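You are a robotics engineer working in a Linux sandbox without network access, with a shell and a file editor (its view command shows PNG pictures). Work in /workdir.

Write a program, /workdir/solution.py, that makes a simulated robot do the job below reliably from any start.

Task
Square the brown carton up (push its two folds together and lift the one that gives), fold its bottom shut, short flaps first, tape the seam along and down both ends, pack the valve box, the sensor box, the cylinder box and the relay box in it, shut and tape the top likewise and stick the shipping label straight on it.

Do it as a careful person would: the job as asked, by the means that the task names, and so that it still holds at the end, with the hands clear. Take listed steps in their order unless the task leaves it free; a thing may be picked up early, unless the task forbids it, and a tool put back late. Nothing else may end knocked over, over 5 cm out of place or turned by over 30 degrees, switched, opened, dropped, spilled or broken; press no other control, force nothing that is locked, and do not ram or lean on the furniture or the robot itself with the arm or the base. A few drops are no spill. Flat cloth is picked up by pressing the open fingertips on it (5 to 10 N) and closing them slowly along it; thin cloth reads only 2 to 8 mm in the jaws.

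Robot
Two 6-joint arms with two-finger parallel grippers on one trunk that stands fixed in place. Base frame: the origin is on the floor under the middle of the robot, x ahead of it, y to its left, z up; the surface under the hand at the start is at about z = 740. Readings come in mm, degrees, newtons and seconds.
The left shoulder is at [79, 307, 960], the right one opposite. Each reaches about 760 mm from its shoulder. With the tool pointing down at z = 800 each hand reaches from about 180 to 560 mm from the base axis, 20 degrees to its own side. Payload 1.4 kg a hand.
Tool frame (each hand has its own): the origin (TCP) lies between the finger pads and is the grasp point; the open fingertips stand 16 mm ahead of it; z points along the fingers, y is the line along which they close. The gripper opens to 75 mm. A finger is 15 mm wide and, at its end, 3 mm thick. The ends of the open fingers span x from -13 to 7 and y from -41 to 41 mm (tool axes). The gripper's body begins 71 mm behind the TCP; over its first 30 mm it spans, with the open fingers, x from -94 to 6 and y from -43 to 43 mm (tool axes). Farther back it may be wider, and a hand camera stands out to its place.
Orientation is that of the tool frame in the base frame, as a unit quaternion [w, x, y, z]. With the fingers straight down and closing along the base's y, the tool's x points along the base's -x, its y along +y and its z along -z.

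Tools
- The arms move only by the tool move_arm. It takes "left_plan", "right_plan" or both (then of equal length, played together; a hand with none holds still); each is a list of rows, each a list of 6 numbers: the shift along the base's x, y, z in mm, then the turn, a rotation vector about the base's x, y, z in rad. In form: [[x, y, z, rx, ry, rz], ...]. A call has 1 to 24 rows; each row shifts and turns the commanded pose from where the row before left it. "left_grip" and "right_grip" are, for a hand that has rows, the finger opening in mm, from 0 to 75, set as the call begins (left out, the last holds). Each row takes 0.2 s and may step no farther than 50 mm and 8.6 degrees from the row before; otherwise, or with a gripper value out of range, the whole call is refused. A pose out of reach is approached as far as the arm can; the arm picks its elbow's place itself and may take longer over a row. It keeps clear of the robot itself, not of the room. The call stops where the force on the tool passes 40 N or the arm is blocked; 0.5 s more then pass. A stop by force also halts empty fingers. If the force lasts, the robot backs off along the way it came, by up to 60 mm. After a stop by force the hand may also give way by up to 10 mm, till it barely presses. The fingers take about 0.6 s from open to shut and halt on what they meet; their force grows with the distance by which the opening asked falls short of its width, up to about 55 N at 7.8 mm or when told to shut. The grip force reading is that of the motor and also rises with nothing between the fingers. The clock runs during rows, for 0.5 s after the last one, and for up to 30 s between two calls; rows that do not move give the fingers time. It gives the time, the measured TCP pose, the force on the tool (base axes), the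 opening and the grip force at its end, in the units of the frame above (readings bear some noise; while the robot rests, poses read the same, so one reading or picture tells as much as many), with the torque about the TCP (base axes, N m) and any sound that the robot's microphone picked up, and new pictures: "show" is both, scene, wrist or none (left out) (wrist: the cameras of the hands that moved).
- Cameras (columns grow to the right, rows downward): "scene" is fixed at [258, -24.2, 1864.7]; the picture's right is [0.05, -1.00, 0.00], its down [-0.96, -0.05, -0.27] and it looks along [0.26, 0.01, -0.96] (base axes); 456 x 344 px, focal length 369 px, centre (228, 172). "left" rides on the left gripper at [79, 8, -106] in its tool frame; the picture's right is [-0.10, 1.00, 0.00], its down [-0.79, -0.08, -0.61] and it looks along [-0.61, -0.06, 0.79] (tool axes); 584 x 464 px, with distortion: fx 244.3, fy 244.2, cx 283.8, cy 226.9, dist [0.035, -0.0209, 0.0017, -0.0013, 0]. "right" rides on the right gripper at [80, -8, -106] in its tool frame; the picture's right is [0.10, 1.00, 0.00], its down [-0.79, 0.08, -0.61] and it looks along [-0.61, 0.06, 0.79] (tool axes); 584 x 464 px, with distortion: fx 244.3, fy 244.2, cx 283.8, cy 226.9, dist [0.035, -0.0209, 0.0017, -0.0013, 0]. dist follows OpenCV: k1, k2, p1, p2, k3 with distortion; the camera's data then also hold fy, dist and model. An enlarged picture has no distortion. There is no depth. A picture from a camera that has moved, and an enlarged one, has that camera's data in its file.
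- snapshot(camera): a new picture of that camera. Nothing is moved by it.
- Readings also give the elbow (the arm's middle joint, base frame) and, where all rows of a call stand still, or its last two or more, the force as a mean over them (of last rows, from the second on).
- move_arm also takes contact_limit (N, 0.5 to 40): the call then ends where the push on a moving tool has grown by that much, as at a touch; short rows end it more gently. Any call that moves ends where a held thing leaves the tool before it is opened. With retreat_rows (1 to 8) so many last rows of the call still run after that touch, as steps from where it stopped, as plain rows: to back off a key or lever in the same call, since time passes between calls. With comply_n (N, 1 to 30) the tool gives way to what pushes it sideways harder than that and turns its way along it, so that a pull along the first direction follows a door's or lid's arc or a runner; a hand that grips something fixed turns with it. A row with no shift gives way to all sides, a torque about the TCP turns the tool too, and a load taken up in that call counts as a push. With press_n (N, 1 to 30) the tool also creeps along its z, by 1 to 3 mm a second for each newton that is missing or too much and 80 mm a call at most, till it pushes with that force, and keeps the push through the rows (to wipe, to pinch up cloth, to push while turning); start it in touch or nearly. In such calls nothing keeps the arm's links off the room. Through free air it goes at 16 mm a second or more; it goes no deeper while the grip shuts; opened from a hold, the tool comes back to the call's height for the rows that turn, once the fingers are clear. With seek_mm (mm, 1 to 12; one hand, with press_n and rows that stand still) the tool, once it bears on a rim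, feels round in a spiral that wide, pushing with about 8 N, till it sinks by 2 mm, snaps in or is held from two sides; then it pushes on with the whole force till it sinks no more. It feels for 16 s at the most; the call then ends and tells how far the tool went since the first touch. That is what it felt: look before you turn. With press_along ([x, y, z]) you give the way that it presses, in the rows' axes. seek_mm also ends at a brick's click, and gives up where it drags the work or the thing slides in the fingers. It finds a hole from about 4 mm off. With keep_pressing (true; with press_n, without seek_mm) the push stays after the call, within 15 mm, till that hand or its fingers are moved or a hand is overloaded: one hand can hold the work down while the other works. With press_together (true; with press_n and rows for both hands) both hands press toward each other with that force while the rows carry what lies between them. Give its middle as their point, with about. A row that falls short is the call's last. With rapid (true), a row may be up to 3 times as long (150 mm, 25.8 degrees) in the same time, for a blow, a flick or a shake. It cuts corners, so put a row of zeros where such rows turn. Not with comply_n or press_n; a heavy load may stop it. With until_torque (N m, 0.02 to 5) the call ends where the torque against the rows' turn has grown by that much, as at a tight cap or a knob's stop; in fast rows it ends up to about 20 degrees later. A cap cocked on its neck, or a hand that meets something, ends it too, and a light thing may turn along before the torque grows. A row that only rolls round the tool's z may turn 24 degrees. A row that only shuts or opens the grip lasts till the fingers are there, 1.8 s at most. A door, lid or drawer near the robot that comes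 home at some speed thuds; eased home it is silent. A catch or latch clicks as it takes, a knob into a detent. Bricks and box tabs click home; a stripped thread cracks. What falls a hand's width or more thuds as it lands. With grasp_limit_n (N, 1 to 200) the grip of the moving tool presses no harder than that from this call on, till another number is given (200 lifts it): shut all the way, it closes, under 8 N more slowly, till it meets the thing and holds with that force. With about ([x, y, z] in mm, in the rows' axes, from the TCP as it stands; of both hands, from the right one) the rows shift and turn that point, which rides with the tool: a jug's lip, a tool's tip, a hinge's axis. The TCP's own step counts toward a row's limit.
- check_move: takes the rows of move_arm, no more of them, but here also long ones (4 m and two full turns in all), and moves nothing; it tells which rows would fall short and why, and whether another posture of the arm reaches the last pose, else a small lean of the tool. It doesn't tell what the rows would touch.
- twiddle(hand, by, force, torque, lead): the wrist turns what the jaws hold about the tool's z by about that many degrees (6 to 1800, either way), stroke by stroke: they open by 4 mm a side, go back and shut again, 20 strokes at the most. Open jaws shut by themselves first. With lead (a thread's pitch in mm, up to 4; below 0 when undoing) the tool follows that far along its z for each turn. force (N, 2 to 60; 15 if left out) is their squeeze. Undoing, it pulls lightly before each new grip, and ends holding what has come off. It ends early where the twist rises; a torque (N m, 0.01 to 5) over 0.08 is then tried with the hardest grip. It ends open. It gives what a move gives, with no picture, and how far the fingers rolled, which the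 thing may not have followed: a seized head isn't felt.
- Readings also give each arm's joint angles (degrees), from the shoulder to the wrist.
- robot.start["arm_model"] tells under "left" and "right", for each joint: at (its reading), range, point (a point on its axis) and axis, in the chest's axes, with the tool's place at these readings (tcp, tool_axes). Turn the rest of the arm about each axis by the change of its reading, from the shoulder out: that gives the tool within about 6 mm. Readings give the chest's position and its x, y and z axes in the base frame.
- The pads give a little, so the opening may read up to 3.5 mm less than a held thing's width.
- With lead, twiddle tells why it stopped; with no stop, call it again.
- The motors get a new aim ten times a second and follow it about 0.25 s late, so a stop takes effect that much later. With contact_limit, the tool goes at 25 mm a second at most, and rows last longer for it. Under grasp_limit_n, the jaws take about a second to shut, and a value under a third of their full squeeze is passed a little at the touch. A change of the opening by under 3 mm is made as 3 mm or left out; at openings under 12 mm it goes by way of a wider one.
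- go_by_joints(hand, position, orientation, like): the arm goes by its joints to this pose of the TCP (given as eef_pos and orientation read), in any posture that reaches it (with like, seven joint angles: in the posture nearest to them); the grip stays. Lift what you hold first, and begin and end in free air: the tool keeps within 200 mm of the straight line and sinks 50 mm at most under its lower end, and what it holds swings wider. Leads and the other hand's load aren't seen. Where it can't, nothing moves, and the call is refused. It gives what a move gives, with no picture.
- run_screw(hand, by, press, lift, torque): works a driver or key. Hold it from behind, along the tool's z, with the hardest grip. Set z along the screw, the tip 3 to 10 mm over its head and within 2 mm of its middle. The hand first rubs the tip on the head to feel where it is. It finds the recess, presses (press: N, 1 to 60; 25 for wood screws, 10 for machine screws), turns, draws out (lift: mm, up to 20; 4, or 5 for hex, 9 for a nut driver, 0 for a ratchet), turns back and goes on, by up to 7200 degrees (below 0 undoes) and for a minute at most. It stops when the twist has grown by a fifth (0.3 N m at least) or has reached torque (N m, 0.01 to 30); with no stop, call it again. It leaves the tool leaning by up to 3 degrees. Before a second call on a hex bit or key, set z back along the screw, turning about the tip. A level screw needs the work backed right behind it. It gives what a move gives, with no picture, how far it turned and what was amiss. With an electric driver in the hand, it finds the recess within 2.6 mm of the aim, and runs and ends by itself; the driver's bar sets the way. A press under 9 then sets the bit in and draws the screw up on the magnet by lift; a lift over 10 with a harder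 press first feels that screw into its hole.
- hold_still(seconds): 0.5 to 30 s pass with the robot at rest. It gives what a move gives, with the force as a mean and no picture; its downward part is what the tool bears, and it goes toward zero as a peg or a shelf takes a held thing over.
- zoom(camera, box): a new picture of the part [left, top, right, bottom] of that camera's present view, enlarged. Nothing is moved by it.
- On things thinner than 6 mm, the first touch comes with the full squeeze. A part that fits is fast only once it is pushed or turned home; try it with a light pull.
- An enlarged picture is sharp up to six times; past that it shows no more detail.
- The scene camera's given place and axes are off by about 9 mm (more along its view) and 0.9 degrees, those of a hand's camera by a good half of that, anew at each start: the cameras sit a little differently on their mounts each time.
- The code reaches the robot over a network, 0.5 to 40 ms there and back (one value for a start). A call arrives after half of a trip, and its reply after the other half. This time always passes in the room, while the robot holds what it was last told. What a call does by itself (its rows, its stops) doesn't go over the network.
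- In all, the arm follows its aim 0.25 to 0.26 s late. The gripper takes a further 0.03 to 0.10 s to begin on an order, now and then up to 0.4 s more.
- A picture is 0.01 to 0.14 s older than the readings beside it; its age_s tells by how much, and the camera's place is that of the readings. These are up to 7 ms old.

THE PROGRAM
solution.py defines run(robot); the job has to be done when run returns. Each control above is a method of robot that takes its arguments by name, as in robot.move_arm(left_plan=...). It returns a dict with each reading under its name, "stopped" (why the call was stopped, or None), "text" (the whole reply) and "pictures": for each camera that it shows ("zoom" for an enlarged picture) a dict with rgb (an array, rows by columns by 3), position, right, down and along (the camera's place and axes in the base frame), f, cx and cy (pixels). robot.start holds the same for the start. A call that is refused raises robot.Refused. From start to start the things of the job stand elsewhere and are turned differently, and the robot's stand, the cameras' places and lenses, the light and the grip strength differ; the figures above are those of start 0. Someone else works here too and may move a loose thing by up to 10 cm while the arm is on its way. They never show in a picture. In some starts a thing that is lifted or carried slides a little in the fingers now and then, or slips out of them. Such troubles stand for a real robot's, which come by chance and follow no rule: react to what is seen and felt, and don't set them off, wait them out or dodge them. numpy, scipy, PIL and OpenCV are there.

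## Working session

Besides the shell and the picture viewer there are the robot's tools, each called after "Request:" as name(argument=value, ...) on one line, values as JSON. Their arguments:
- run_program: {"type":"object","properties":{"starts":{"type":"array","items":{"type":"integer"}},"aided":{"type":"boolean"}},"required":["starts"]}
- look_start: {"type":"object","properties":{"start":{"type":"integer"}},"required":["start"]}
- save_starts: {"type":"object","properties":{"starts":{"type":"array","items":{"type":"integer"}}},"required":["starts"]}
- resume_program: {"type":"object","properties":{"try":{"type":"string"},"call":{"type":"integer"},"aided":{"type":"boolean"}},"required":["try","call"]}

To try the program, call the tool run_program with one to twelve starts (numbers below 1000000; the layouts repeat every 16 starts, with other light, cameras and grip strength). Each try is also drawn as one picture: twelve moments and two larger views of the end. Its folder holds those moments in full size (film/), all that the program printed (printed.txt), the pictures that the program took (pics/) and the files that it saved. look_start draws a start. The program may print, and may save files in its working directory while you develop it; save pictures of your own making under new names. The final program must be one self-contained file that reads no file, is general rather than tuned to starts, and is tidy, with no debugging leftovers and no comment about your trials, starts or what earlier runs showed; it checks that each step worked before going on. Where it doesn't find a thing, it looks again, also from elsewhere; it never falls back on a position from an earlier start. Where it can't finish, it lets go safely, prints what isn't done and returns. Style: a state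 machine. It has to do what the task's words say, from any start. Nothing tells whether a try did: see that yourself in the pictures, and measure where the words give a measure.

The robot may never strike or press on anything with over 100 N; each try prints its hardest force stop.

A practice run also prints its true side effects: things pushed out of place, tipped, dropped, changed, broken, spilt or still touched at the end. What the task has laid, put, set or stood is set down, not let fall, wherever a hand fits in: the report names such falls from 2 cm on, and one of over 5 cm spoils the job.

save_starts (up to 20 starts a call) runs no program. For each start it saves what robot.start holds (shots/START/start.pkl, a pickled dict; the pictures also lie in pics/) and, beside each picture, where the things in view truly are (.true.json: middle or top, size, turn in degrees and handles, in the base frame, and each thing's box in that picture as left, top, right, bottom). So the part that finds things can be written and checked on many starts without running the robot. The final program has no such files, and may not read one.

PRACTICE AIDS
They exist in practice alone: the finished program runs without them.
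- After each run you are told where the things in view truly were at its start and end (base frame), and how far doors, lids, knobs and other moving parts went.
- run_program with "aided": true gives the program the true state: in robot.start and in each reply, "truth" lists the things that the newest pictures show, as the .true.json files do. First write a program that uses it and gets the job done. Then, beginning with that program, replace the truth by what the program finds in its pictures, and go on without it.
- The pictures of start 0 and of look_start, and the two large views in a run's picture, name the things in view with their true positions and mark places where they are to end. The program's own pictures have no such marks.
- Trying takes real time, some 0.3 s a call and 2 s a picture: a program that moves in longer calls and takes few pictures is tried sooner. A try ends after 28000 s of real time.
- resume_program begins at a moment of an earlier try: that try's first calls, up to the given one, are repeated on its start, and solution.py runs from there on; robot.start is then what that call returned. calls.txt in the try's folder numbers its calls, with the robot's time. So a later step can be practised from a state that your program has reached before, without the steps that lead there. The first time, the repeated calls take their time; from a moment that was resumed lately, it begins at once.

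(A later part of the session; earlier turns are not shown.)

```bash
cd /workdir; cat src/g_job.py
```

```text
from f_eyes import *
# ---------------------------------------------------------------- the job

PARKED = {"left": frame(vec(270, 400, 975), -UP, x=vec(-0.6, 0.8, 0)), "right": frame(vec(130, -600, 975), -UP, x=-AHEAD)}
LOOKOUTS = [(hand, frame(vec(400, y, 1000), toward(-UP, AHEAD, 25), x=-AHEAD)) for hand, y in (("right", -620), ("left", 200), ("right", -220))]
LOOSE = ("carton", *BOXES)
STEPS = ["carton squared", "bottom shut", "bottom taped", "boxes packed", "top shut", "top taped", "tape gun put back", "label stuck on"]


def spots_around(x, y, yaw, xs, ys, yaws, height=0.0, per_degree=2.0):
    """Poses on a grid over the table, each led by its cost, the nearest to the one wished for first."""
    grid = sorted((np.hypot(a - x, b - y) + per_degree * abs(wrap(c - yaw, 360)), a, b, c) for a in xs for b in ys for c in yaws)
    return ((cost / 10, pose(vec(a, b, TABLE + height), rz(rad(c)))) for cost, a, b, c in grid)


def spots_near(T):
    """Poses that still count as that place, each led by its cost."""
    return [(abs(turn) / 2 + norm(shift) / 3, shifted(turned(T, rad(turn) * UP, T[:3, 3]), shift))
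            for turn in (0, 7, -7, 14, -14, 19) for shift in (ZERO, vec(-14, 10, 0), vec(-24, 16, 0))]


def first_spot(spots, good, purpose):
    spot = next((T for _, T in spots if good(T)), None)
    require(spot is not None, f"no room to {purpose}")
    return spot


class Skills:
    """What the states of the job share: getting to things, looking at them, taking them and setting them down."""

    def __init__(self, arms, world, eyes):
        self.arms, self.world, self.eyes = arms, world, eyes
        self.mover = Mover(arms, world)
        self.carton, self.gun, self.label = world.carton, world.gun, world.label
        self.taken_from, self.chosen = {}, None

    def go(self, goals, grip=None):
        """Takes these hands to their goals, and an idle one out of the way."""
        idle = {h: T for h, T in PARKED.items() if not self.world.held(h) and not self.arms.goal[h].force.any()}
        self.mover.travel({**idle, **goals}, grip)

    def park(self):
        self.go({})

    def find(self, *things):
        """Looks for the things with the hands out of the way, then with the hands' cameras from elsewhere."""
        self.park()
        missing = self.eyes.look(things, everywhere=True)
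        for hand, T in LOOKOUTS:
            if missing and self.mover.can(looking(hand, T), 10):
                self.go({hand: T}, {hand: 75})
                missing = self.eyes.look(missing, [hand], everywhere=True)
        require(not missing, "cannot find the " + " and the ".join(thing.name for thing in missing))

    def approach(self, build, thing, *more, also=()):
        """Brings the hands to the start of a stroke on a thing, looks at it from there and gives the stroke's ways."""
        for _ in range(3):
            stroke = build(thing, *more)
            self.chosen = self.mover.choose(stroke)
            starts = {h: way[0].pose for h, way in stroke.ways(self.chosen).items()}
            self.go(starts, {h: stroke.grip[h] for h in starts if h in stroke.grip})
            require(not self.eyes.look([thing, *also], starts), f"the {thing.name} is not where it was")
            stroke = build(thing, *more)
            ways = stroke.ways(self.chosen)
            moved = max(span(starts[h], ways[h][0].pose, 25, 12) for h in ways)
            if moved < 1 and self.mover.slack(stroke, self.chosen, self.mover.room(stroke)) > -6:
                if moved > 0.25:
                    self.arms.move(piece(ways, 0, 1))
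                return ways
        raise Trouble(f"cannot get ready to {stroke.what}")

    def best_taking(self, thing, offers, need=5.0):
        """The widest spare opening with which the thing can be taken; None if it cannot."""
        return next((spare for spare in (32, 22, 14) if self.mover.can(taking(thing, offers, spare), need)), None)

    def handy(self, thing, offers):
        """Whether the thing can be taken there easily, with the jaws square to it."""
        return self.mover.can(taking(thing, offers)._replace(options=[(*offer, 0, 0) for offer in offers]), 16)

    def take(self, thing, offers):
        ways = self.approach(taking, thing, offers, self.best_taking(thing, offers) or 14)
        hand, grip = self.chosen[:2]
        self.arms.move(piece(ways, 1, 3), mm=18)
        width = self.arms.grip(hand, 0, thing.squeeze)
        require(abs(width + 1.5 - thing.width) < 6, f"the grip missed the {thing.name}")
        self.taken_from[thing] = thing.T
        self.hold(hand, thing, inv(grip))
        self.arms.move(piece(ways, 3), mm=18)

    def hold(self, hand, thing, grasp):
        thing.hand, thing.grasp = hand, grasp
        self.arms.weight[hand] = (thing.weight, apply(grasp, thing.balance))

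    def let_go(self, thing, spare):
        hand, thing.hand = thing.hand, None
        thing.T = self.arms.now(hand) @ thing.grasp
        self.arms.weight[hand] = (0.0, ZERO)
        self.arms.play({hand: [self.arms.aim(hand)] * 2}, {hand: min(self.arms.opening(hand) + spare, 75)})

    def set_down(self, thing, spots):
        hand = thing.hand
        stroke = setting_down(thing, hand, inv(thing.grasp), spots)
        spot, = self.mover.choose(stroke)
        above, down, off = stroke.ways([spot])[hand]
        self.go({hand: above.pose})
        self.arms.move({hand: [down, Push(down.pose, -(thing.weight + 1) * UP, self.arms.weight[hand][1])]}, mm=14)
        self.let_go(thing, 20)
        thing.T = spot
        self.arms.move({hand: off}, mm=22)

    def free_spots(self, thing, spots, zone=(), margin=18.0):
        """Those of the spots that lie on the table, clear of the other things and of the zone."""
        room, shape = Room(self.world.blocks() + list(zone), ignore=(thing.name, "table")), thing.balls()
        for cost, T in spots:
            balls = moved_balls(T, shape)
            if T[0, 3] > self.world.near + 45 and T[1, 3] < self.world.left - 45 and room.gap(balls) > margin:
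                yield cost, T

    def round_trips(self, thing, offers, spots):
        """Those of the (cost, hand, grip) that can both take the thing and set it down at one of the spots."""
        return [(cost, hand, grip) for cost, hand, grip in offers if self.mover.can(taking(thing, [(0, hand, grip)], 14), -4)
                and self.mover.can(setting_down(thing, hand, grip, spots), 8)]

    def relocate(self, thing, spots, hands=tuple(SIDE)):
        spots = list(itertools.islice(spots, 70))
        self.take(thing, self.round_trips(thing, [(cost, hand, grip) for hand in hands for cost, grip in grips(thing)], spots))
        self.set_down(thing, spots)

    def put_back(self, thing):
        place = self.taken_from[thing]
        self.set_down(thing, [(0, place), *self.free_spots(thing, spots_near(place), margin=2)])

    def back_off(self):
        """After a mishap: frees the hands, setting down what they hold where it came from."""
        for hand in SIDE:
            thing = self.world.held(hand)
            self.arms.ease(hand)
            if thing and self.arms.opening(hand) < thing.width / 2:
                self.let_go(thing, 30)
            elif not thing and 1 < self.arms.opening(hand) < 20:
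                self.arms.grip(hand, 45)
            here = self.arms.aim(hand)
            for rise, back in ((60, 30), (30, 30), (30, 0), (0, 30)):
                T = shifted(here, rise * UP - back * here[:3, 2])
                if here[2, 3] < 970 and ik(hand, T)[1] > 0:
                    with contextlib.suppress(Trouble):
                        self.arms.move({hand: T}, mm=20)
                        break
        for thing in filter(None, map(self.world.held, SIDE)):
            if thing is not self.label:
                self.eyes.look([thing], [thing.hand])
                self.put_back(thing)


class Job(Skills):
    """The state machine: each state is a method that does one step, checks it and returns the next state."""

    def __init__(self, arms, world, eyes):
        super().__init__(arms, world, eyes)
        self.state, self.end = self.survey, BOTTOM
        self.visits, self.mishaps = Counter(), Counter()
        self.done, self.packed, self.creased = set(), [], set()
        self.gun_home = self.flat_spot = self.open_spot = self.standing_spot = self.taping_spot = self.packing_spot = None
        self.spot = None  # where the squared carton ought to stand by now

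    def run(self):
        shaken = False
        while self.state:
            step = (self.state.__name__, self.end, len(self.packed))
            self.visits[step] += 1
            try:
                if shaken:
                    self.recover()
                    shaken = False
                if self.visits[step] > 10 or self.mishaps[step] > 4:
                    break
                self.state = self.state()
            except (Trouble, self.arms.robot.Refused) as trouble:
                print(f"{step[0]}: {trouble}")
                self.mishaps[step] += 1
                shaken = True
                if self.mishaps[step] > 6:
                    break
        missing = [step for step in STEPS if step not in self.done]
        print("not done: " + ", ".join(missing) if missing else "all done")

    def recover(self):
        """Frees the hands, finds everything afresh and puts the work place in order."""
        self.back_off()
        self.park()
        for hand in SIDE:
            self.arms.start_afresh(hand)
        if self.flat_spot is not None:
            self.eyes.look([self.gun, *self.unpacked()], everywhere=True)
            self.find(self.carton)
        if self.spot is not None:
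            self.clear_zone()
            if self.astray(14, 4):
                self.carry(self.spot, 0)

    def unpacked(self):
        return [box for box in self.world.boxes if box not in self.packed]

    def astray(self, mm, degrees):
        return span(self.carton.T, self.on_spot(self.spot, self.carton.quarters).T, mm, degrees) > 1

    # ---- getting ready

    def survey(self):
        self.find(self.carton, self.world.feeder, *self.world.boxes)
        require(self.eyes.find_table(), "cannot find the back of the table")
        self.find(self.gun)
        self.gun_home = self.gun.T
        places = range(400, 500, 10), range(-270, -60, 20)
        self.standing_spot = first_spot(spots_around(430, -130, 118, *places, (106, 112, 118)), self.good_for_folding, "fold the flaps")
        self.taping_spot = first_spot(spots_around(455, -150, 128, *places, (125, 128, 131)), self.good_for_taping, "tape the carton")
        self.packing_spot = first_spot(spots_around(440, -230, 112, *places, (104, 112, 120)), self.good_for_packing, "pack the carton")
        folds = range(330, 540, 15), range(-270, 40, 20), range(76, 125, 8)
        self.open_spot = first_spot(spots_around(450, min(self.world.left - 330, -70), 92, *folds), self.good_for_standing, "stand the carton up")
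        self.flat_spot = first_spot(spots_around(*self.open_spot[:2, 3], 92, *folds), self.good_for_squaring, "square the carton")
        return self.slide

    def on_spot(self, spot, quarters):
        carton = self.carton.opened(90)
        return carton.at(carton.resting(spot[:3, 3], heading(spot[:3, 0]), quarters))

    def clear_of_fixtures(self, carton, margin):
        return Room(self.world.blocks(), ignore=("table", *LOOSE)).gap(moved_balls(carton.T, carton.balls())) > margin

    def fits(self, carton):
        return carton.p[0] > self.world.near + 80 and self.clear_of_fixtures(carton, 10)

    def can_tape(self, carton, need, ignore=()):
        grasp = inv(taping_grips(self.gun)[0][2])
        strokes = taping(carton, grasp, UP_AND_OVER + DOWN_THE_END + CUT + AWAY + OFF), steadying(carton, grasp)
        return all(self.mover.can(stroke, need, ignore) for stroke in strokes)

    def good_for_taping(self, spot):
        cartons = [self.on_spot(spot @ pose(R=rz(rad(turn))), quarters) for turn in (-3, 4) for quarters in (0, 2)]
        return (all(self.fits(c) and self.can_tape(c, 7, LOOSE) and self.mover.can(folding_long_flaps(c), 8, LOOSE) for c in cartons)
                and self.mover.can(carrying(cartons[-1], self.standing_spot, 1), 0, LOOSE))

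    def good_for_folding(self, spot, quarters=2):
        carton = self.on_spot(spot, quarters)
        strokes = folding_short_flaps(carton), *(creasing(carton, wall) for wall in SIDE)
        return self.fits(carton) and all(self.mover.can(stroke, 10, LOOSE) for stroke in strokes)

    def good_for_packing(self, spot):
        return self.good_for_folding(spot, 0) and self.mover.can(carrying(self.on_spot(self.standing_spot, 3), spot, 1), 10, LOOSE)

    def flat_at(self, fold):
        return self.carton.at(fold @ inv(self.carton.fold()) @ self.carton.T)

    def lies_on_table(self, carton):
        return min(apply(carton.T, vec(s, 0, 0))[0] for s in (-200, 200)) > self.world.near + 25

    def good_for_standing(self, fold):
        flat = self.flat_at(fold)
        stroke = squaring(flat, fold)
        return (self.lies_on_table(flat) and all(self.clear_of_fixtures(flat.opened(degrees), 4) for degrees in (100, OVERBENT))
                and self.mover.can(stroke._replace(make=lambda *option: piece(stroke.make(*option), AT_GOAL)), 10, LOOSE)
                and self.mover.can(standing(flat.opened(90), self.standing_spot), 2, LOOSE))

    def good_for_squaring(self, fold):
        flat = self.flat_at(fold)
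        on_the_way = [self.carton.at(blend(self.carton.T, flat.T, t)) for t in (0.35, 0.7, 1)]
        return (self.lies_on_table(flat) and all(self.clear_of_fixtures(c, -4) for c in on_the_way)
                and self.mover.can(squaring(flat, self.open_spot), 10, LOOSE))

    def zone(self):
        """The blocks over the table that the carton and the hands beside it still need."""
        blocks = [("work", spot @ pose(vec(30, 15, 0)), vec(170, 110, 100)) for spot in (self.standing_spot, self.taping_spot, self.packing_spot)]
        if "carton squared" not in self.done:
            blocks += self.mover.low_parts(squaring(self.flat_at(self.flat_spot), self.open_spot), LOOSE)
            folds = [blend(self.carton.fold(), self.flat_spot, t) for t in (0.3, 0.65, 1)] + [self.open_spot]
            blocks += [block for fold in folds for block in self.flat_at(fold).blocks()] + self.flat_at(self.open_spot).opened(OVERBENT + 10).blocks()
        return blocks

    def box_spots(self, box, zone=()):
        spots = spots_around(370, 20, 0, range(250, 640, 30), range(-100, 340, 30), range(0, 360, 30), box.half[2], 0)
        return self.free_spots(box, spots, zone)

    def clear_zone(self):
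        zone = self.zone()
        for _ in BOXES:
            in_the_way = [box for box in self.unpacked() if Room(zone).gap(moved_balls(box.T, box.balls())) < 3]
            if in_the_way:
                box = in_the_way[sum(self.mishaps.values()) % len(in_the_way)]
                self.relocate(box, self.box_spots(box, zone))

    def slide(self):
        """Gets the flat carton to where both hands reach its folds; the longer that takes, the less exact it need be."""
        near = span(self.carton.fold(), self.flat_spot, 25, 7) < self.visits["slide", self.end, 0]
        if near and self.lies_on_table(self.carton) and self.mover.can(squaring(self.carton, self.open_spot), ignore=LOOSE):
            self.flat_spot = self.carton.fold()
            self.clear_zone()
            return self.square
        self.clear_zone()
        goal = self.flat_at(self.flat_spot).T
        self.arms.move(piece(self.approach(sliding, self.carton, goal), 1), mm=14, degrees=3)
        self.carton.T = goal
        self.find(self.carton)
        return self.slide

    # ---- squaring up

    def square(self):
        arms, carton = self.arms, self.carton
        if carton.squareness > 79:
            self.done.add("carton squared")
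            return self.stand
        if carton.squareness < 4 and not self.mover.can(squaring(carton, self.open_spot), -4):
            return self.slide
        ways = self.feel_for_folds(self.approach(squaring, carton, self.open_spot))
        carton.pushed = True
        arms.move(piece(ways, 2, AT_GOAL), mm=10, degrees=4)
        if norm(arms.tip("left") - arms.tip("right")) > 330:
            arms.move({h: way[2::-1] for h, way in ways.items()}, mm=15)
            raise Trouble("the carton did not give")
        carton.become(self.flat_at(self.open_spot).opened(90))
        arms.move(piece(ways, AT_GOAL, LETTING_BACK), mm=14, degrees=5)
        arms.wait(14.5)  # the folds set slowly
        arms.move(piece(ways, LETTING_BACK), mm=14, degrees=5)
        self.find(carton)
        return self.square

    def feel_for_folds(self, ways):
        """Sets both hands on the table and pushes the carton against the left one; gives the ways, set right by what was felt."""
        arms, along = self.arms, self.carton.T[:3, 0]
        flat = self.carton.squareness < 4
        down = {"left": ways["left"][1], "right": placed(pose(-4 * flat * UP), ways["right"])[1]}
        arms.move({h: [goal, goal._replace(force=-4 * UP * (flat or h == "left"))] for h, goal in down.items()}, mm=10)
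        shift = {"left": BESIDE * along - arms.lag("left")}
        shift["right"] = (shift["left"] @ along) * along + flat * (2 - arms.lag("right")[2]) * UP
        ways = {h: placed(pose(shift[h]), way[:AT_GOAL]) + placed(pose(shift[h] * UP), way[AT_GOAL:]) for h, way in ways.items()}
        arms.move({"right": placed(pose(-BESIDE * along), ways["right"])[1]})
        arms.move(piece(ways, 2, 3), mm=7)
        require(not flat or 360 < (arms.tip("left") - arms.tip("right")) @ along < 398, "the fingers missed the folds")
        return ways

    def stand(self):
        carton = self.carton
        if carton.quarters == 2:
            self.spot = self.standing_spot
            return self.fold_short_flaps
        require(carton.quarters == 1, "the carton has fallen over")
        ways = self.approach(standing, carton, self.standing_spot)
        self.arms.move(piece(ways, 1, 2), mm=16)
        require(1.5 < self.arms.grip("left", 0) < 6, "the pinch missed the flap")
        self.arms.move(piece(ways, 2, -1), mm=20, degrees=5)
        self.arms.grip("left", 34)
        self.arms.move(piece(ways, -1), mm=18)
        carton.T = self.on_spot(self.standing_spot, 2).T
        self.find(carton)
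        return self.stand

    # ---- shutting an end

    def fold_short_flaps(self):
        arms, carton = self.arms, self.carton
        ways = self.approach(folding_short_flaps, carton)
        for hand, pressing in (("left", piece(ways, 1, 7)), ("right", piece(ways, 7, -4))):
            arms.move(pressing, mm=10)
            require(arms.lag(hand) @ unit(arms.goal[hand].force) < 16, f"the {hand} flap did not fold")
            carton.set_flaps([hand], self.end, max(carton.flap(hand, self.end), 58))
        arms.move(piece(ways, -4), mm=16)
        carton.angles[0] = rad(89)
        self.eyes.look([carton])
        return self.crease

    def crease(self):
        """A short flap springs back too far for the long ones to pass, unless it is once pinched flat against its wall.

        The last pinch also draws the carton to where it is taped.
        """
        arms, carton = self.arms, self.carton
        wall = "right" if "left" in self.creased else "left"
        for box in self.packed:
            if in_the_sweep(box, wall) > -3:
                self.nudge(box, -SIDE[wall] * min(in_the_sweep(box, wall) + 10, 32))
                return self.crease
        way = self.approach(creasing, carton, wall)["right"]
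        arms.move({"right": way[1:]}, mm=12)
        pinched = arms.grip("right", 0)
        flat = 4.5 < pinched < 12
        if flat and wall == "right":
            self.spot = self.taping_spot
            goal = self.on_spot(self.spot, carton.quarters).T
            way, carton.T = placed(goal @ inv(carton.T), way), goal
            arms.move({"right": way[-1]}, mm=10, degrees=3)
        elif flat:
            arms.wait(2)
        arms.grip("right", 60)
        arms.move({"right": way[2::-1]}, mm=22)
        if pinched < 4.5 and self.mishaps["crease", self.end, len(self.packed)] % 2:
            self.state = self.fold_short_flaps
        require(flat, f"the {wall} flap was not pinched flat")
        carton.set_flaps([wall], self.end, 94)
        self.creased.add(wall)
        return self.crease if wall == "left" else self.fold_long_flaps

    def nudge(self, box, distance):
        ways = self.approach(nudging, self.carton, box, distance)
        self.arms.move(piece(ways, 1, 4), mm=20)
        before = self.arms.tip("right")
        self.arms.move(piece(ways, 4, 7), mm=8)
        box.stowed = shifted(box.stowed, ((self.arms.tip("right") - before) @ self.carton.T[:3, 0]) * ALONG)
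        self.arms.move(piece(ways, 7), mm=25)
        self.look_inside()

    def fold_long_flaps(self):
        ways = self.approach(folding_long_flaps, self.carton)
        self.arms.move(piece(ways, 1, -2), mm=8)
        folded = all(norm(self.arms.lag(hand)) < 24 for hand in SIDE)
        self.arms.move(piece(ways, -2), mm=14)
        if not folded:
            self.arms.move(piece(ways, 0, 1))
            raise Trouble("the long flaps did not fold")
        self.carton.set_flaps(("front", "back"), self.end, 48)
        self.find(self.carton)
        self.done.add("top shut" if self.end == TOP else "bottom shut")
        return self.fetch_gun

    # ---- taping

    def fetch_gun(self):
        gun = self.gun
        require(self.can_tape(self.carton, 0), "the carton stands badly for taping")
        place = self.gun_home if self.gun_is_home() else gun.T
        offers = self.round_trips(gun, taping_grips(gun), spots_near(place))
        if self.best_taking(gun, offers):
            self.take(gun, offers)
            self.taken_from[gun] = place
            return self.tape
        spots = spots_around(450, -560, 30, range(390, 570, 20), range(int(self.gun_home[1, 3]), -440, 20), (10, 20, 30, 40), gun.p[2] - TABLE)
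        free = self.free_spots(gun, spots, self.zone(), 45)
        self.relocate(gun, (spot for spot in free if self.handy(gun.at(spot[1]), taping_grips(gun))), ["right"])
        return self.fetch_gun

    def gun_is_home(self):
        return span(self.gun.T, self.gun_home, 40, 25) < 1

    def roll(self, moments, mm=12):
        """Drives the gun through these moments; tells whether its roller got there."""
        self.arms.move(taping(self.carton, self.gun.grasp, moments).ways(), mm=mm, degrees=4)
        return norm(self.arms.lag("right")) < 28

    def tape(self):
        arms, carton, gun = self.arms, self.carton, self.gun
        if not gun.hand:
            return self.fetch_gun
        hold = self.approach(holding_shut, carton)["left"]
        arms.move({"left": hold[1]}, mm=12)
        arms.move({"left": hold[2]}, mm=10, grip={"left": 30})
        require(abs(arms.lag("left")[2]) < 14 and arms.opening("left") < 33, "the flaps do not shut")
        carton.set_flaps(("front", "back"), self.end, 90)
        self.mover.travel({"right": taping(carton, gun.grasp, UP_AND_OVER).ways()["right"][0].pose})
        require(not self.eyes.look([carton, gun], SIDE), "lost sight of the tape gun or the carton")
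        self.roll(UP_AND_OVER[:1])
        require(self.roll(UP_AND_OVER[1:], 9) and "rip" in arms.heard, "no tape came off the roll")
        arms.move({"left": [hold[2].pose, shifted(hold[0].pose, 60 * carton.T[:3, 0])]}, mm=25)
        self.mover.travel({"left": PARKED["left"]})
        self.roll(LEAN_FORWARD)
        self.eyes.look([carton, gun], ["right"])
        self.roll(LEAN_FORWARD + ON_TO_THE_END)
        steady = self.approach(lambda carton: steadying(carton, gun.grasp), carton, also=[gun])["left"]
        arms.move({"left": steady[1:]}, mm=15)
        went_down = self.roll(DOWN_THE_END, 7)
        self.roll(CUT + AWAY, 12)
        arms.move({"left": steady[1::-1]}, mm=20)
        self.mover.travel({"left": PARKED["left"]})
        self.roll(OFF, 25)
        require(went_down, "the tape did not go down the second end")
        return self.check_tape

    def check_tape(self):
        if self.gun.hand:
            self.put_back(self.gun)
        self.find(self.carton)
        if not self.eyes.taped():
            self.state = self.fetch_gun
            raise Trouble("the seam is not taped")
        self.done.add("top taped" if self.end == TOP else "bottom taped")
        return self.return_gun if self.end == TOP else self.turn_over

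    def return_gun(self):
        self.find(self.gun)
        if not self.gun_is_home():
            self.relocate(self.gun, spots_near(self.gun_home), ["right"])
            return self.return_gun
        self.done.add("tape gun put back")
        return self.peel_label

    # ---- packing

    def carry(self, spot, roll):
        carton = self.carton
        ways = self.approach(carrying, carton, spot, roll)
        self.arms.move(piece(ways, 1, 3), mm=12)
        apart = (self.arms.tip("left") - self.arms.tip("right")) @ carton.T[:3, 0]
        require(abs(apart - 2 * END) < 22, "the hands missed the carton's ends")
        self.arms.move(piece(ways, 3), mm=16, degrees=7.6)
        self.spot, carton.T = spot, self.on_spot(spot, carton.quarters + roll).T
        require(not self.eyes.look([carton], SIDE), "the carton did not come along")

    def turn_over(self):
        if self.carton.quarters == 0:
            self.end, self.creased = TOP, set()
            return self.pack
        self.carry(self.packing_spot if self.carton.quarters == 3 else self.standing_spot, 1)
        return self.turn_over

    def pack(self):
        box = next((box for box in self.world.boxes if box not in self.packed), None)
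        if not box:
            self.done.add("boxes packed")
            return self.fold_short_flaps
        offers = packing_grips(box)
        if not self.best_taking(box, offers):
            self.relocate(box, (spot for spot in self.box_spots(box) if self.handy(box.at(spot[1]), offers)))
            return self.pack
        self.take(box, offers)
        ways = self.approach(packing, self.carton, box, also=[box])
        self.arms.move(piece(ways, 1, 3), mm=22)
        self.arms.move(piece(ways, 3, -3), mm=10)
        require(abs(self.arms.lag("right")[2]) < 14, f"the {box.name} does not go down")
        self.let_go(box, 10)
        box.T, box.stowed = None, inv(self.carton.lid()) @ pose(box.p, rz(box.yaw))
        box.stowed[2, 3] = BERTHS[box.name].floor + box.height
        self.packed.append(box)
        self.arms.move(piece(ways, -3), mm=22)
        self.look_inside()
        return self.pack

    def look_inside(self):
        """Sees where the packed boxes lie; one that shows outside the carton instead is packed again."""
        self.park()
        require(not self.eyes.look([self.carton]), "the carton is not where it was")
        for box in [box for box in self.packed if not self.eyes.find_packed(box)]:
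            if self.eyes.look([box], everywhere=True) or norm(box.p - self.carton.p) < 110:
                box.T = None
            else:
                self.packed.remove(box)

    # ---- labelling

    def peel_label(self):
        label, feeder = self.label, self.world.feeder
        if label.hand:
            return self.stick_label
        ways = self.approach(peeling, feeder, self.carton)
        self.arms.move(piece(ways, 1, 2), mm=10)
        self.arms.grip("left", 0)
        label.T, feeder.loaded = feeder.T @ feeder.offered(), False
        self.hold("left", label, inv(self.arms.now("left")) @ label.T @ turned(pose(), rad(self.chosen[0] + 10) * LEFTWARD, LABEL_PINCH))
        self.arms.move(piece(ways, 2, 4), mm=8)
        return self.stick_label

    def stick_label(self):
        label, arms = self.label, self.arms
        if self.eyes.look([label], ["left"]):
            self.let_go(label, 30)
            label.T, self.world.feeder.loaded, self.state = None, True, self.peel_label
            raise Trouble("the label did not come along")
        ways = self.approach(labelling, self.carton, label, also=[label])
        arms.move(piece(ways, 1, 5), mm=10)
        self.let_go(label, 12)
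        label.T, self.state = self.carton.lid() @ LABEL_PLACE, self.check_label
        arms.move(piece(ways, 5, 7), mm=10)
        arms.move({"right": ways["right"][7:]}, mm=16)
        return self.check_label

    def check_label(self):
        self.find(self.carton)
        require(not self.eyes.look([self.label]), "the label is not on the carton")
        require(abs(wrap(self.label.yaw - self.carton.yaw, np.pi)) < rad(8), "the label is askew")
        self.done.add("label stuck on")
        return None


def run(robot):
    arms, world = Arms(robot), World()
    Job(arms, world, Eyes(robot, arms, world)).run()
```

```bash
cd /workdir; cat src/e_strokes.py; cat harness.py
```

```text
from d_room import *
# ---------------------------------------------------------------- strokes
# Most are given in a work frame: x along the carton to its left end, y toward the robot, z up.

ALONG, NEAR = AHEAD, LEFTWARD
END = HALF_LENGTH + BOARD
FLOOR = 2.5 * BOARD - 2 * HALF_HEIGHT
SHUT = {"left": 0, "right": 0}


def choices(*axes):
    """Every mix of the axes' values, led by a cost that grows with the place of each value in its axis."""
    return [(3.0 * sum(k for k, _ in mix), *(value for _, value in mix)) for mix in itertools.product(*map(enumerate, axes))]


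def in_step(moments):
    return {hand: [moment[hand] for moment in moments] for hand in moments[0]}


def piece(ways, first, last=None):
    return {hand: way[first:last] for hand, way in ways.items()}


def pointing(lean, azimuth):
    """The direction that leans from straight down toward that azimuth."""
    return toward(-UP, toward(ALONG, NEAR, azimuth), lean)


def touching(p, into, z, x, newtons=0.0):
    """The shut fingertips pressing at p on a face."""
    R = frame(ZERO, z, x)[:3, :3]
    bulge = 8.5 * abs(R[:, 0] @ into) + 3 * abs(R[:, 1] @ into)
    return Push(pose(p - bulge * into, R) @ pose(vec(1.5, 0, 0) - TIP), newtons * into)


def looking(hand, T):
    return Stroke("look from elsewhere", T, choices(), lambda: {hand: [pose()]}, {hand: 75})


# ---- taking, setting down and dragging; a grip is the tool's pose in the thing's frame

def grips(thing):
    leans = choices(thing.holds(), (0, 15, -15, 28, -28, 40, -38, 48))
    return [(cost, frame(hold, toward(-UP, -x, lean), x=x)) for cost, hold, lean in leans for x in (AHEAD, -AHEAD)]


def taking(thing, offers, spare=26.0):
    """Down on a thing with one of the (cost, hand, grip) offered; if the jaws come askew, they turn it as they shut."""
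    def make(hand, grip, skew, cant):
        T = turned(grip, rad(vec(cant, 0, skew)), grip[:3, 3])
        return {hand: [shifted(T, 45 * UP - 20 * T[:3, 2]), shifted(T, 25 * UP), T, shifted(T, 45 * UP)]}
    options = [(cost + 0.5 * abs(skew) + 1.5 * abs(cant), hand, grip, skew, cant)
               for cost, hand, grip in offers for skew in (0, 8, -8, 16, -16, 24, -24) for cant in (0, 12, -12)]
    return Stroke(f"take the {thing.name}", thing.T, options, make, dict.fromkeys(SIDE, min(thing.width + spare, 75)), touch=(thing.name, "table"))


def setting_down(thing, hand, grip, spots):
    def make(spot):
        return {hand: [shifted(spot @ grip, 45 * UP), shifted(spot @ grip, -2 * UP), shifted(spot @ grip, 55 * UP)]}
    return Stroke(f"set the {thing.name} down", pose(), spots, make, {hand: thing.width + 18}, ("table",), (thing.name,))


def dragging(tool, moves, newtons, drag):
    """Fingers that come down, press, and take along through these moves what lies under them."""
    way = [move @ tool for move in moves]
    pulls = [drag * level(b[:3, 3] - a[:3, 3] + 1e-3) for a, b in zip([tool] + way, way)]
    return ([shifted(tool, 35 * UP), tool, Push(tool, -newtons * UP)] + [Push(T, pull - newtons * UP) for T, pull in zip(way, pulls)]
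            + [Push(way[-1], -newtons * UP), way[-1], shifted(way[-1], 45 * UP)])


def sliding(carton, goal):
    """Two fingers can turn the flat carton only while it moves, so they go in loops where the straight way is too short."""
    loops = max(round((8 * deg(norm(turn_between(carton.T, goal))) - norm(goal[:3, 3] - carton.p)) / 100 + 0.3), 0)
    moves = [shifted(blend(carton.T, goal, t), bool(loops) * 17 * min(1, 6 * (1 - t)) * toward(AHEAD, LEFTWARD, 360 * loops * t)) @ inv(carton.T)
             for t in fractions(4 + 8 * loops)]

    def make(hand, offset, lean, azimuth):
        x = toward(AHEAD, LEFTWARD, azimuth)
        return {hand: dragging(touching(apply(carton.T, vec(offset, 6, 0)), -UP, toward(-UP, -x, lean), x).pose, moves, 8, 4)}
    options = [(*o, azimuth) for o in choices(("right", "left"), (0, 40), (0, 15, -15, 28)) for azimuth in range(0, 360, 30)]
    return Stroke("slide the flat carton", pose(), options, make, dict.fromkeys(SIDE, 75), touch=("carton", "table"))


# ---- squaring up, standing and turning the carton

BESIDE, OVERBENT = 14.0, 134.0
AT_GOAL, LETTING_BACK = -7, -4  # the moments of squaring with which its last two parts begin


def on_fold(hand, p, lean, away, force=ZERO):
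    """The foremost corner of the shut fingertips at p, facing the other hand."""
    inward = -SIDE[hand] * ALONG
    corner = vec(7, -3 * SIDE[hand], 16)
    T = frame(p, rx(-rad(away)) @ toward(-UP, inward, lean), x=rx(-rad(away)) @ (NEAR + 0.2 * inward))
    return Push(T @ pose(-corner), force, corner)


def squaring(carton, goal):
    """Down beside the folds, against them and round to square; then along to the goal and far past square, since it springs back.

    Until the right wall is steep, a fingertip would slide down it, so the side of the finger bears on its upper edge.
    """
    drift = inv(carton.fold()) @ goal

    def make(left_lean, left_away, right_lean, right_away):
        def moment(degrees, newtons, out=0.0, up=0.0):
            lifted = np.interp(degrees, (70, 95), (0, 1))
            leans = np.interp(degrees, (95, 130), (left_lean, 62)), np.interp(degrees, (10, 82, 112, 135, 160), (0, right_lean, 45, 45, 20))
            left = vec(15 * lifted * np.tan(rad(degrees - 90)), 0, BOARD + 15 * lifted)
            edge = vec(-2 * HALF_LENGTH - BOARD * np.sin(rad(degrees)), 0, BOARD) + 2 * HALF_WIDTH * toward(-ALONG, UP, degrees)
            right = edge + np.interp(degrees, (16, 70), (4, 14)) * toward(-UP, ALONG, min(leans[1], 90 - degrees))
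            force = newtons * unit(left - right)
            down = 5 * (1 - lifted) if newtons else 0
            return {"left": on_fold("left", left + vec(out, 0, up), leans[0], left_away, vec(-force[0], 0, -down)),
                    "right": on_fold("right", right + vec(-out, 0, up), leans[1], right_away, force)}
        first = max(carton.squareness, 2)
        arc = [m for m in ((3, 23), (6, 28), (10, 26), (16, 18), (25, 11), (40, 6), (58, 4), (70, 4), (82, 4), (95, 4)) if m[0] > first]
        here = in_step([moment(*m) for m in ((first, 0, BESIDE, 30), (first, 0, BESIDE), (first, 4), *arc)])
        there = in_step([moment(*m) for m in ((100, 4), (116, 4), (OVERBENT, 4), (116, 1), (100, 0), (90, 0, 20), (90, 0, 35, 30))])
        return {h: here[h] + placed(drift, there[h]) for h in SIDE}
    options = choices((38, 28), (12, 26, 38), (4, 12), (8, 22))
    return Stroke("square the carton", carton.fold(), options, make, SHUT, ("table",), ("carton",))


def standing(carton, spot):
    """The left hand pinches the uppermost bottom flap and stands the carton on its top flaps."""
    def make(dip, skew, along):
        a = carton.angles[0]
        edge = HALF_WIDTH * vec(-np.cos(a), np.sin(a), 0) + vec(along, BOARD + 1, 18 - HINGE["back"] - FLAP)
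        pinch = frame(edge, toward(UP, -AHEAD, skew), x=AHEAD + UP)
        dipped = turned(pinch, rad(dip) * AHEAD, edge)
        flight = carton.flight(spot)[1:]
        return {"left": [carton.T @ shifted(dipped, -50 * rx(rad(dip)) @ UP), carton.T @ dipped,
                         *(T @ pinch for T in flight), flight[-1] @ shifted(pinch, -30 * UP - 35 * pinch[:3, 2])]}
    options = choices((5, 0, 10, 15), (45, 55, 35, 62), (15, 35))
    return Stroke("stand the carton up", pose(), options, make, {"left": 44}, ignore=("carton",))


def carrying(carton, spot, roll):
    """Both hands press on the end walls and take the carton to the spot, rolling it on by that many quarters."""
    middle = pose(carton.p, rz(carton.yaw))
    moves = [T @ inv(carton.T) @ middle for T in carton.flight(spot, roll)]

    def way(hand, lean, slope):
        inward = -SIDE[hand] * ALONG
        corner = vec(-11 if hand == "left" else 7, 0, 16)
        T = frame(-END * inward, toward(inward, toward(-NEAR, -UP, slope), lean), x=-SIDE[hand] * inward) @ pose(-corner)
        off, press = shifted(T, -24 * inward), Push(T, 7 * inward, corner)
        spin = np.linspace(0, rad(36) * roll * (hand == "right"), len(moves))
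        frames = [move @ pose(R=rx(-angle)) for move, angle in zip(moves, spin)]
        return placed(middle, [off, T, press]) + [placed(W, [press])[0] for W in frames] + placed(frames[-1], [T, off])

    def make(*aims):
        return {"left": way("left", *aims[:2]), "right": way("right", *aims[2:])}
    options = choices((28, 35, 39), (45, 60, 30), (52, 60), (30, 15, 45))
    return Stroke("carry the carton", pose(), options, make, {"left": 50, "right": 0}, ignore=("carton",))


# ---- flaps

def on_flap(out, half, hinge, degrees, radius, newtons, z, x):
    """The shut fingertips on the outside of a flap that is folded in so far."""
    face = toward(out, UP, degrees)
    p = (half + BOARD / 2) * out + (hinge - HALF_HEIGHT) * UP + radius * toward(UP, -out, degrees) + BOARD / 2 * face
    return touching(p, -face, z, x, newtons)


def folding_short_flaps(carton):
    """Each hand in turn folds the flap on its side, while the other one backs the opposite wall."""
    def make(left_lean, azimuth, right_lean, away):
        def aim(hand, degrees):
            steeper = 0.14 * max(degrees, 0)
            return ((pointing(left_lean - steeper, azimuth), -toward(ALONG, NEAR, azimuth)) if hand == "left"
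                    else (pointing(right_lean - steeper, 0) - away * NEAR, NEAR))

        def moment(hand, degrees, newtons):
            out = SIDE[hand] * ALONG
            fold = on_flap(out, HALF_LENGTH, HINGE[hand], degrees, 63, newtons, *aim(hand, degrees))
            back = touching(-(END + 20 * (degrees < 0)) * out - 20 * UP, out, *aim(OTHER[hand], 0), max(-fold.force @ out, 0))
            return {hand: fold._replace(force=fold.force - 0.2 * newtons * UP), OTHER[hand]: back}
        steps = ((-22, 0), (0, 0), (10, 4.5), (35, 5.5), (60, 5.5), (88, 5.5), (112, 5.5), (90, 0), (55, 0), (20, 0), (-22, 0))
        return in_step([moment(hand, *step) for hand in SIDE for step in steps])
    options = choices((55, 62, 48), (180, 190, 170), (45, 37), (0.5, 0.35, 0.7))
    return Stroke("fold the short flaps", carton.lid(), options, make, SHUT, ("carton",), ("carton left", "carton right"))


def creasing(carton, wall):
    """Down over a folded short flap and its wall with open jaws, then out to the wall."""
    def make(lean, across):
        steps = ((100, 48), (100, 0), (103, -42), (109, -42))
        return {"right": [fingertips(vec(s * SIDE[wall], across, z), pointing(lean, -90), x=NEAR) for s, z in steps]}
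    return Stroke("crease a short flap", carton.lid(), choices((0, 8, 16), (32, 24)), make, {"right": 66}, ignore=(f"carton {wall}",))


def folding_long_flaps(carton):
    def make(lean, azimuth, roll):
        def moment(degrees, newtons):
            aims = {"left": (pointing(52, azimuth), ALONG), "right": (pointing(lean, -70), toward(ALONG, NEAR, roll))}
            return {h: on_flap(-SIDE[h] * NEAR, HALF_WIDTH, HINGE["front"], degrees, 63, newtons, *aims[h]) for h in SIDE}
        return in_step([moment(*m) for m in ((-26, 0), (0, 0), (15, 7.5), (30, 8.5), (50, 8.5), (70, 8.5), (90, 8.5), (60, 0), (20, 0))])
    options = choices((40, 48, 32), (171, 155, 178), (110, 130, 90))
    return Stroke("fold the long flaps", carton.lid(), options, make, SHUT, ignore=("carton",))


def holding_shut(carton):
    """The left hand's open fingers shut both long flaps and hold them."""
    def make(lean):
        return {"left": [touching(vec(62, 0, z), -UP, pointing(lean, 180), ALONG, newtons) for z, newtons in ((72, 0), (32, 6), (0, 16))]}
    return Stroke("hold the flaps shut", carton.lid(), choices((45, 53, 37)), make, {"left": 60}, ignore=("carton",))


# ---- tape: moments are (along, height, the handle's slope, push along, push up) of the roller's axis

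BY_WALL = END + ROLLER_RADIUS
UP_AND_OVER = [(-BY_WALL - 25, -58, 95), (-BY_WALL, -58, 95, 5, 0), (-BY_WALL, -14, 95, 5, 0), (-BY_WALL, 0, 93, 2.5, 1),
               (-END - 6, 16, 90), (-END + 6, ROLLER_RADIUS + 2, 90), (-END + 8, ROLLER_RADIUS, 90, 0, -7), (-14, ROLLER_RADIUS, 85, 0, -7)]
LEAN_FORWARD = [(0, ROLLER_RADIUS, 36, 0, -7)]
ON_TO_THE_END = [(92, ROLLER_RADIUS, 36, 0, -7)]
DOWN_THE_END = [(END, 11, 36, 0, -5), (BY_WALL - 1, 2, 36, 0, -2), (BY_WALL, -12, 36, -3, -1), (BY_WALL, -30, 36, -4.5, -1), (BY_WALL, -66, 36, -4.5, 0)]
CUT = [(BY_WALL, -65, 58, -4.5, 0)]
AWAY = [(BY_WALL + 10, -63, 58), (BY_WALL + 45, -50, 55)]
OFF = [(BY_WALL + 70, 45, 50)]
GUN_SHAPE = Gun().balls()


def taping_grips(gun):
    return [(cost, "right", frame(gun.holds()[0], toward(-UP, AHEAD, lean), x=AHEAD)) for cost, lean in choices((15, 25))]


def taping(carton, grasp, moments):
    """The roller along the seam; grasp is the gun in the tool frame."""
    def gun_at(s, z, slope, along=0.0, up=0.0):
        gun = frame(vec(s, 0, z), NEAR, x=-toward(ALONG, UP, slope)) @ pose(-ROLLER)
        return Push(gun @ inv(grasp), vec(along, 0, up), apply(grasp, ROLLER))

    def make():
        return {"right": [gun_at(*moment) for moment in moments]}
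    return Stroke("tape the seam", carton.lid(), choices(), make, {}, ignore=("carton", "tape gun"), load=moved_balls(grasp, GUN_SHAPE))


def steadying(carton, grasp):
    """The left hand bears on the far flap while the gun goes down the end."""
    def make(along, lean, azimuth, roll):
        z = pointing(lean, azimuth)
        return {"left": [touching(vec(along, -56, up), -UP, z, rot(rad(roll) * z) @ UP, newtons) for up, newtons in ((30, 0), (0, 0), (0, 18))]}
    options = choices((80, 90), (62, 50), (130, 140), (25, 5, 45))
    gun = taping(carton, grasp, ON_TO_THE_END + DOWN_THE_END + CUT + AWAY).swept()
    return Stroke("steady the carton", carton.lid(), options, make, {"left": 30}, ignore=("carton",), rest=(gun,))


# ---- packing

class Berth(NamedTuple):
    """Where a box goes in the lid's frame: it comes down at the first place across and is slid through the others."""
    along: float
    across: tuple
    floor: float = FLOOR


# The hand cannot reach the floor by the near wall, so the sensor box shoves the valve box there.
BERTHS = {"valve box": Berth(0, (12, 19)), "sensor box": Berth(0, (-42, 9, -48)),
          "cylinder box": Berth(-15, (-3,)), "relay box": Berth(0, (-40, -47), FLOOR + BOXES["sensor box"][3])}
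HAND_FITS = -6.0  # where the TCP lies along the carton when the hand and its camera are midway between the short flaps


def packing_grips(box):
    grip = frame(box.hold(HAND_FITS - BERTHS[box.name].along), -UP, x=AHEAD)
    return [(0, "right", pose(R=rz(turn)) @ grip) for turn in (0, np.pi)]


def reaching_in(across):
    """The way to point at that place on the floor, with the palm clear of the far wall and the wrist of the far flap."""
    return pointing(np.interp(across, (-48, -20, 19), (15, 8, 5)), -90)


def packing(carton, box):
    berth, middle = BERTHS[box.name], box.grasp[:3, 3]
    along = np.clip(berth.along - middle[0], HAND_FITS - 4, HAND_FITS + 4)

    def at(across, lift):
        z = reaching_in(across)
        return frame(vec(along, across, berth.floor + box.half[2] - box.half[1] * z[1] + lift), z, x=ALONG) @ pose(-middle[2] * UP)

    def make(lean):
        over, inside = (frame(vec(along, across, z), pointing(lean + 4, -90), x=ALONG) for across, z in ((0, FLAP + 45), (berth.across[0] / 2, 10)))
        down = at(berth.across[-1], 1)
        return {"right": [over, inside, at(berth.across[0], 38), *(at(across, 8) for across in berth.across), down, down @ pose(-35 * UP), inside, over]}
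    return Stroke(f"pack the {box.name}", carton.lid(), choices((0, 8)), make, {}, ignore=("carton", "table", *BOXES))


def in_the_sweep(box, wall):
    """How far a packed box reaches into the way that this wall's short flap takes when it is creased."""
    T = box.stowed
    depth = HINGE[wall] - HALF_HEIGHT - T[2, 3] - box.half[2]
    free = HALF_LENGTH - np.sqrt(max(FLAP ** 2 - depth ** 2, 0))
    return SIDE[wall] * T[0, 3] + np.abs(T[0, :3]) @ box.half - free


def nudging(carton, box, distance):
    """Shut fingers reach in between the short flaps and drag a packed box along."""
    T = box.stowed

    def make():
        tool = fingertips(vec(4 - distance / 2, T[1, 3], T[2, 3] + box.half[2]), pointing(T[1, 3] / 4, 90), x=ALONG)
        way = dragging(tool, [pose(t * distance * ALONG) for t in (0.2, 1)], 6, 2)
        clear = pose((tool[2, 3] - FLAP) * UP)
        return {"right": [way[0] @ clear, *way, way[-1] @ clear]}
    return Stroke(f"shift the {box.name}", carton.lid(), choices(), make, {"right": 0}, ignore=("carton",))


# ---- label

LABEL_PLACE = pose(vec(0, 41, 0), rz(np.pi))
LABEL_PINCH = vec(15 - LABEL[0], 0, 0)


def label_grip(dip, skew, roll):
    return frame(LABEL_PINCH, toward(toward(AHEAD, LEFTWARD, skew), -UP, dip), y=roll * UP) @ pose(vec(3, 0, 0) - TIP)


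def peeling(feeder, carton):
    """Jaws over and under the label's free end, then up and away; the last pose only shows that it can be laid."""
    label = feeder.T @ feeder.offered()

    def make(dip, skew, roll):
        T = label_grip(dip, skew, roll)
        back = -level(T[:3, 2])
        laid = inv(label) @ carton.lid() @ LABEL_PLACE @ shifted(T, 30 * UP)
        return {"left": [shifted(T, 42 * back), T, shifted(T, 5 * back + 15 * UP), shifted(T, 25 * back + 70 * UP), laid]}
    options = choices((15, 20, 10, 25), (0, -15, -30, 15, -45, 30, -55), (1, -1))
    return Stroke("peel the label", label, options, make, {"left": 30}, touch=("feeder",))


def labelling(carton, label):
    """The left hand lays the label, the right one presses its far end, the left slides out and the right dabs the rest down."""
    lid, tool = carton.lid(), label.T @ inv(label.grasp)
    flat = pose(apply(label.T, LABEL_PINCH), rz(label.yaw)) @ pose(-LABEL_PINCH)
    laid = LABEL_PLACE @ inv(flat) @ tool

    def make(lean, azimuth, roll):
        def dab(s, z, newtons=0):
            return touching(vec(s, LABEL_PLACE[1, 3], z), -UP, pointing(lean, azimuth), toward(ALONG, NEAR, roll), newtons)
        left = [shifted(laid, vec(s, 0, z)) for s, z in ((-3, 55), (-3, 30), (0, 7), (0, 7), (0, 7), (30, 9), (110, 50))]
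        right = [dab(-115, 45), dab(-100, 40), dab(-32, 25), dab(-32, 0), dab(-32, 0, 7), dab(-32, 0, 7), dab(-32, 0, 7), dab(-32, 15)]
        right += [goal for s in (-5, 20, 42) for goal in (dab(s, 15), dab(s, 0), dab(s, 0, 7), dab(s, 15))]
        return {"left": left, "right": right + [dab(30, 50)]}
    options = choices((25, 35, 15), (-60, -30, -90), (135, 90, 180))
    return Stroke("lay the label", lid, options, make, {"right": 0}, ignore=("carton",))
"""dev harness: logging, recording, resuming"""
import sys,os,pickle,time,glob,traceback,io; sys.path[:0]=['/workdir/src','/workdir']
import g_job as J
from g_job import *
from truth import *
import facts
_log=None
def log(*a,**k):
    global _log
    _log=_log or open('log.txt','a',buffering=1); print(*a,file=_log)
STD=('taken','time','left_','right_','chest','left joints allow','right joints allow','stops so far')
class Spy:
    def __init__(s,robot):
        s.r=robot; s.start=robot.start; s.Refused=robot.Refused; s.n=0; s.truth={}; s.ever={}; s.job=None; s.npic=0; s.rec=open('rec.pkl','wb'); s.take(robot.start)
    def take(s,r):
        if r.get('truth'): s.truth={t['name']:t for t in r['truth']}; s.ever.update(s.truth); s.since={**getattr(s,'since',{}),**s.truth}
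    def __getattr__(s,name):
        if name.startswith('__') or name=='since': raise AttributeError(name)
        f=getattr(s.r,name)
        def g(**k):
            r=f(**k); s.n+=1
            if name not in ('zoom','snapshot'): s.since={}
            s.take(r)
            ex=[l for l in r['text'].split('\n') if not l.startswith(STD) and 'times; it has' not in l and l.strip()]
            if ex: log(f'   [{s.n}] !{name}:',' | '.join(ex))
            for c,p in (r.get('pictures') or {}).items():
                s.npic+=1; s.dump('pic',dict(call=name,args=k,key=c,pic={**p,'rgb':cv2.imencode('.png',p['rgb'])[1].tobytes()}))
            return r
        return g
    def dump(s,kind,d): pickle.dump((kind,s.n,d),s.rec); s.rec.flush()
class LogArms(Arms):
    def play(s,paths,*a,**k):
        try: Arms.play(s,paths,*a,**k)
        finally:
            f=sys._getframe(1)
            while f.f_code.co_name in('move','drive','travel','go','roll'): f=f.f_back
            w=s.robot.job.world; c=true_carton(s.robot.truth,w.carton) if s.robot.truth else None; t=say(c); same=t==getattr(s,'_t','?'); s._t=t
            x=''
            if w.gun.hand and c and 'red tape gun' in s.robot.truth and 'right' in paths:
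                g=w.gun.at(s.now('right')@w.gun.grasp); L=inv(c.lid()); x=f' roller goal{apply(inv(w.carton.lid())@s.aim("right")@w.gun.grasp,ROLLER).round()} true{apply(L@true_thing(s.robot.truth,g).T,ROLLER).round()}'
            log(f'   [{s.robot.n}] {f.f_code.co_name} t{s.reply["time"]:.0f}',*[f"{h[0].upper()} lag{s.lag(h).round()} F{s.exerted(h,s.goal[h].at).round()} g{s.opening(h)}" for h in paths],x,'' if same else '| '+t)
class P(pickle.Pickler):
    def persistent_id(s,o): return 'robot' if isinstance(o,Spy) else None
    def reducer_override(s,o):
        if isinstance(o,View): return (object.__new__,(View,),{**{k:v for k,v in vars(o).items() if k not in('rgb','maps','light','blank')},'light':Shape(o.light.shape)})
        return NotImplemented
class Shape:
    def __init__(s,shape): s.shape=shape
def freeze(o): b=io.BytesIO(); P(b).dump((o,dict(BASE))); return b.getvalue()
def thaw(b,robot):
    u=pickle.Unpickler(io.BytesIO(b)); u.persistent_load=lambda i:robot; o,base=u.load(); BASE.update(base); return o
def records(f):
    with open(f,'rb') as h:
        while True:
            try: yield pickle.load(h)
            except Exception: return
def watch(E):
    look=E.look
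    def logged(s,things,hands=(),*a,**k):
        R=s.robot; things=list(things); t0=time.process_time(); R.dump('look',dict(job=freeze(R.job),things=[t.name for t in things],hands=list(hands),a=a,k=k,state=R.job.state.__name__))
        out=look(s,things,hands,*a,**k); R.dump('seen',dict(truth=R.since))
        log(f'   [{R.n}] look',''.join(h[0] for h in hands),f'cpu{time.process_time()-t0:.1f}',*[f'{t.name} {say(t)}'+(' MISSING' if t in out else '')+(f' err {wrong(t,true_thing(R.since,t))}' if R.since and t.T is not None else '')+' %d/%d;'%s.tally.get(t.name,(0,0)) for t in things])
        return out
    E.look=logged
    fit,search=E.fit,E.search
    def fit2(s,*a):
        out=fit(s,*a)
        if out: log('      refuted',*[t.name+' %d/%d'%s.tally[t.name] for t in out])
        return out
    def search2(s,t,*a):
        out=search(s,t,*a); log(f'      search {t.name} {s.score:.2f} {say(t) if out else None}'); return out
    E.fit,E.search=fit2,search2
    fp=E.find_packed
    def fp2(s,b):
        out=fp(s,b); t=s.robot.truth.get(b.name); log(f'      packed {b.name} {out} {b.stowed[:3,3].round()}',t and f"true {apply(inv(s.world.carton.lid()),t['centre']).round()} y{wrap(t['yaw']-deg(s.world.carton.yaw),180):.0f} tilt{t['tilt']}"); return out
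    E.find_packed=fp2
class Stop(Exception): pass
def frozen(run,call,kind='state',robot=None):
    d=[d for k,n,d in records(glob.glob(f'/workdir/runs/{run}/rec.pkl')[0]) if k==kind and n<=call][-1]; return thaw(d['job'],robot)
def stepwise(job,say,rows=2):
    """from now on plays a few rows at a time and logs say()"""
    A=job.arms
    def play(s,paths,*a,**k):
        n=max(map(len,paths.values()))
        if k.get('rapid'): return Arms.play(s,paths,*a,**k)
        for i in range(0,n,rows): Arms.play(s,{h:p[i:i+rows] or p[-1:] for h,p in paths.items()},*a,**k); log(f'   [{s.robot.n}]',say())
    LogArms.play=play
def play(robot,resume=None,until=None,mishaps=99,then=None,first=None):
    """resume=(try, call); until=(state name, end)"""
    R=Spy(robot); E=J.Eyes; watch(E); t0=time.time()
    def said(*a): log('!!',*a); print(*a)
    J.print=said
    def wrap_state(name,f):
        def g(s):
            R.dump('state',dict(job=freeze(s),state=name)); log(f'== [{R.n}] {name} t{s.arms.reply["time"]:.0f} wall{time.time()-t0:.0f} pics{R.npic}')
            if until in((name,s.end),name) or sum(s.mishaps.values())-m0>=mishaps: raise Stop
            return f(s)
        g.__name__=name; return g
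    import inspect,re
    for name in set(re.findall(r'self\.(\w+)(?![\w(.\[])',''.join(l for l in inspect.getsourcelines(Job)[0] if ' return ' in l),re.M))|{'survey','turn_over'}:
        if callable(getattr(Job,name,None)): setattr(Job,name,wrap_state(name,getattr(Job,name)))
    if resume:
        d=[d for kind,n,d in records(glob.glob(f'/workdir/runs/{resume[0]}*/rec.pkl')[0]) if kind=='state' and n==resume[1]][0]
        job=thaw(d['job'],R); R.n=resume[1]
    else:
        arms,world=LogArms(R),World(); job=Job(arms,world,E(R,arms,world))
    R.job=job; m0=sum(job.mishaps.values())
    try:
        if first: first(job)
        job.run()
    except Stop:
        if then: then(job)
    except Exception: log(traceback.format_exc()); print('CRASH')
    log(f'== [{R.n}] end t{job.arms.reply["time"]:.0f} wall{time.time()-t0:.0f} pics{R.npic}')
```

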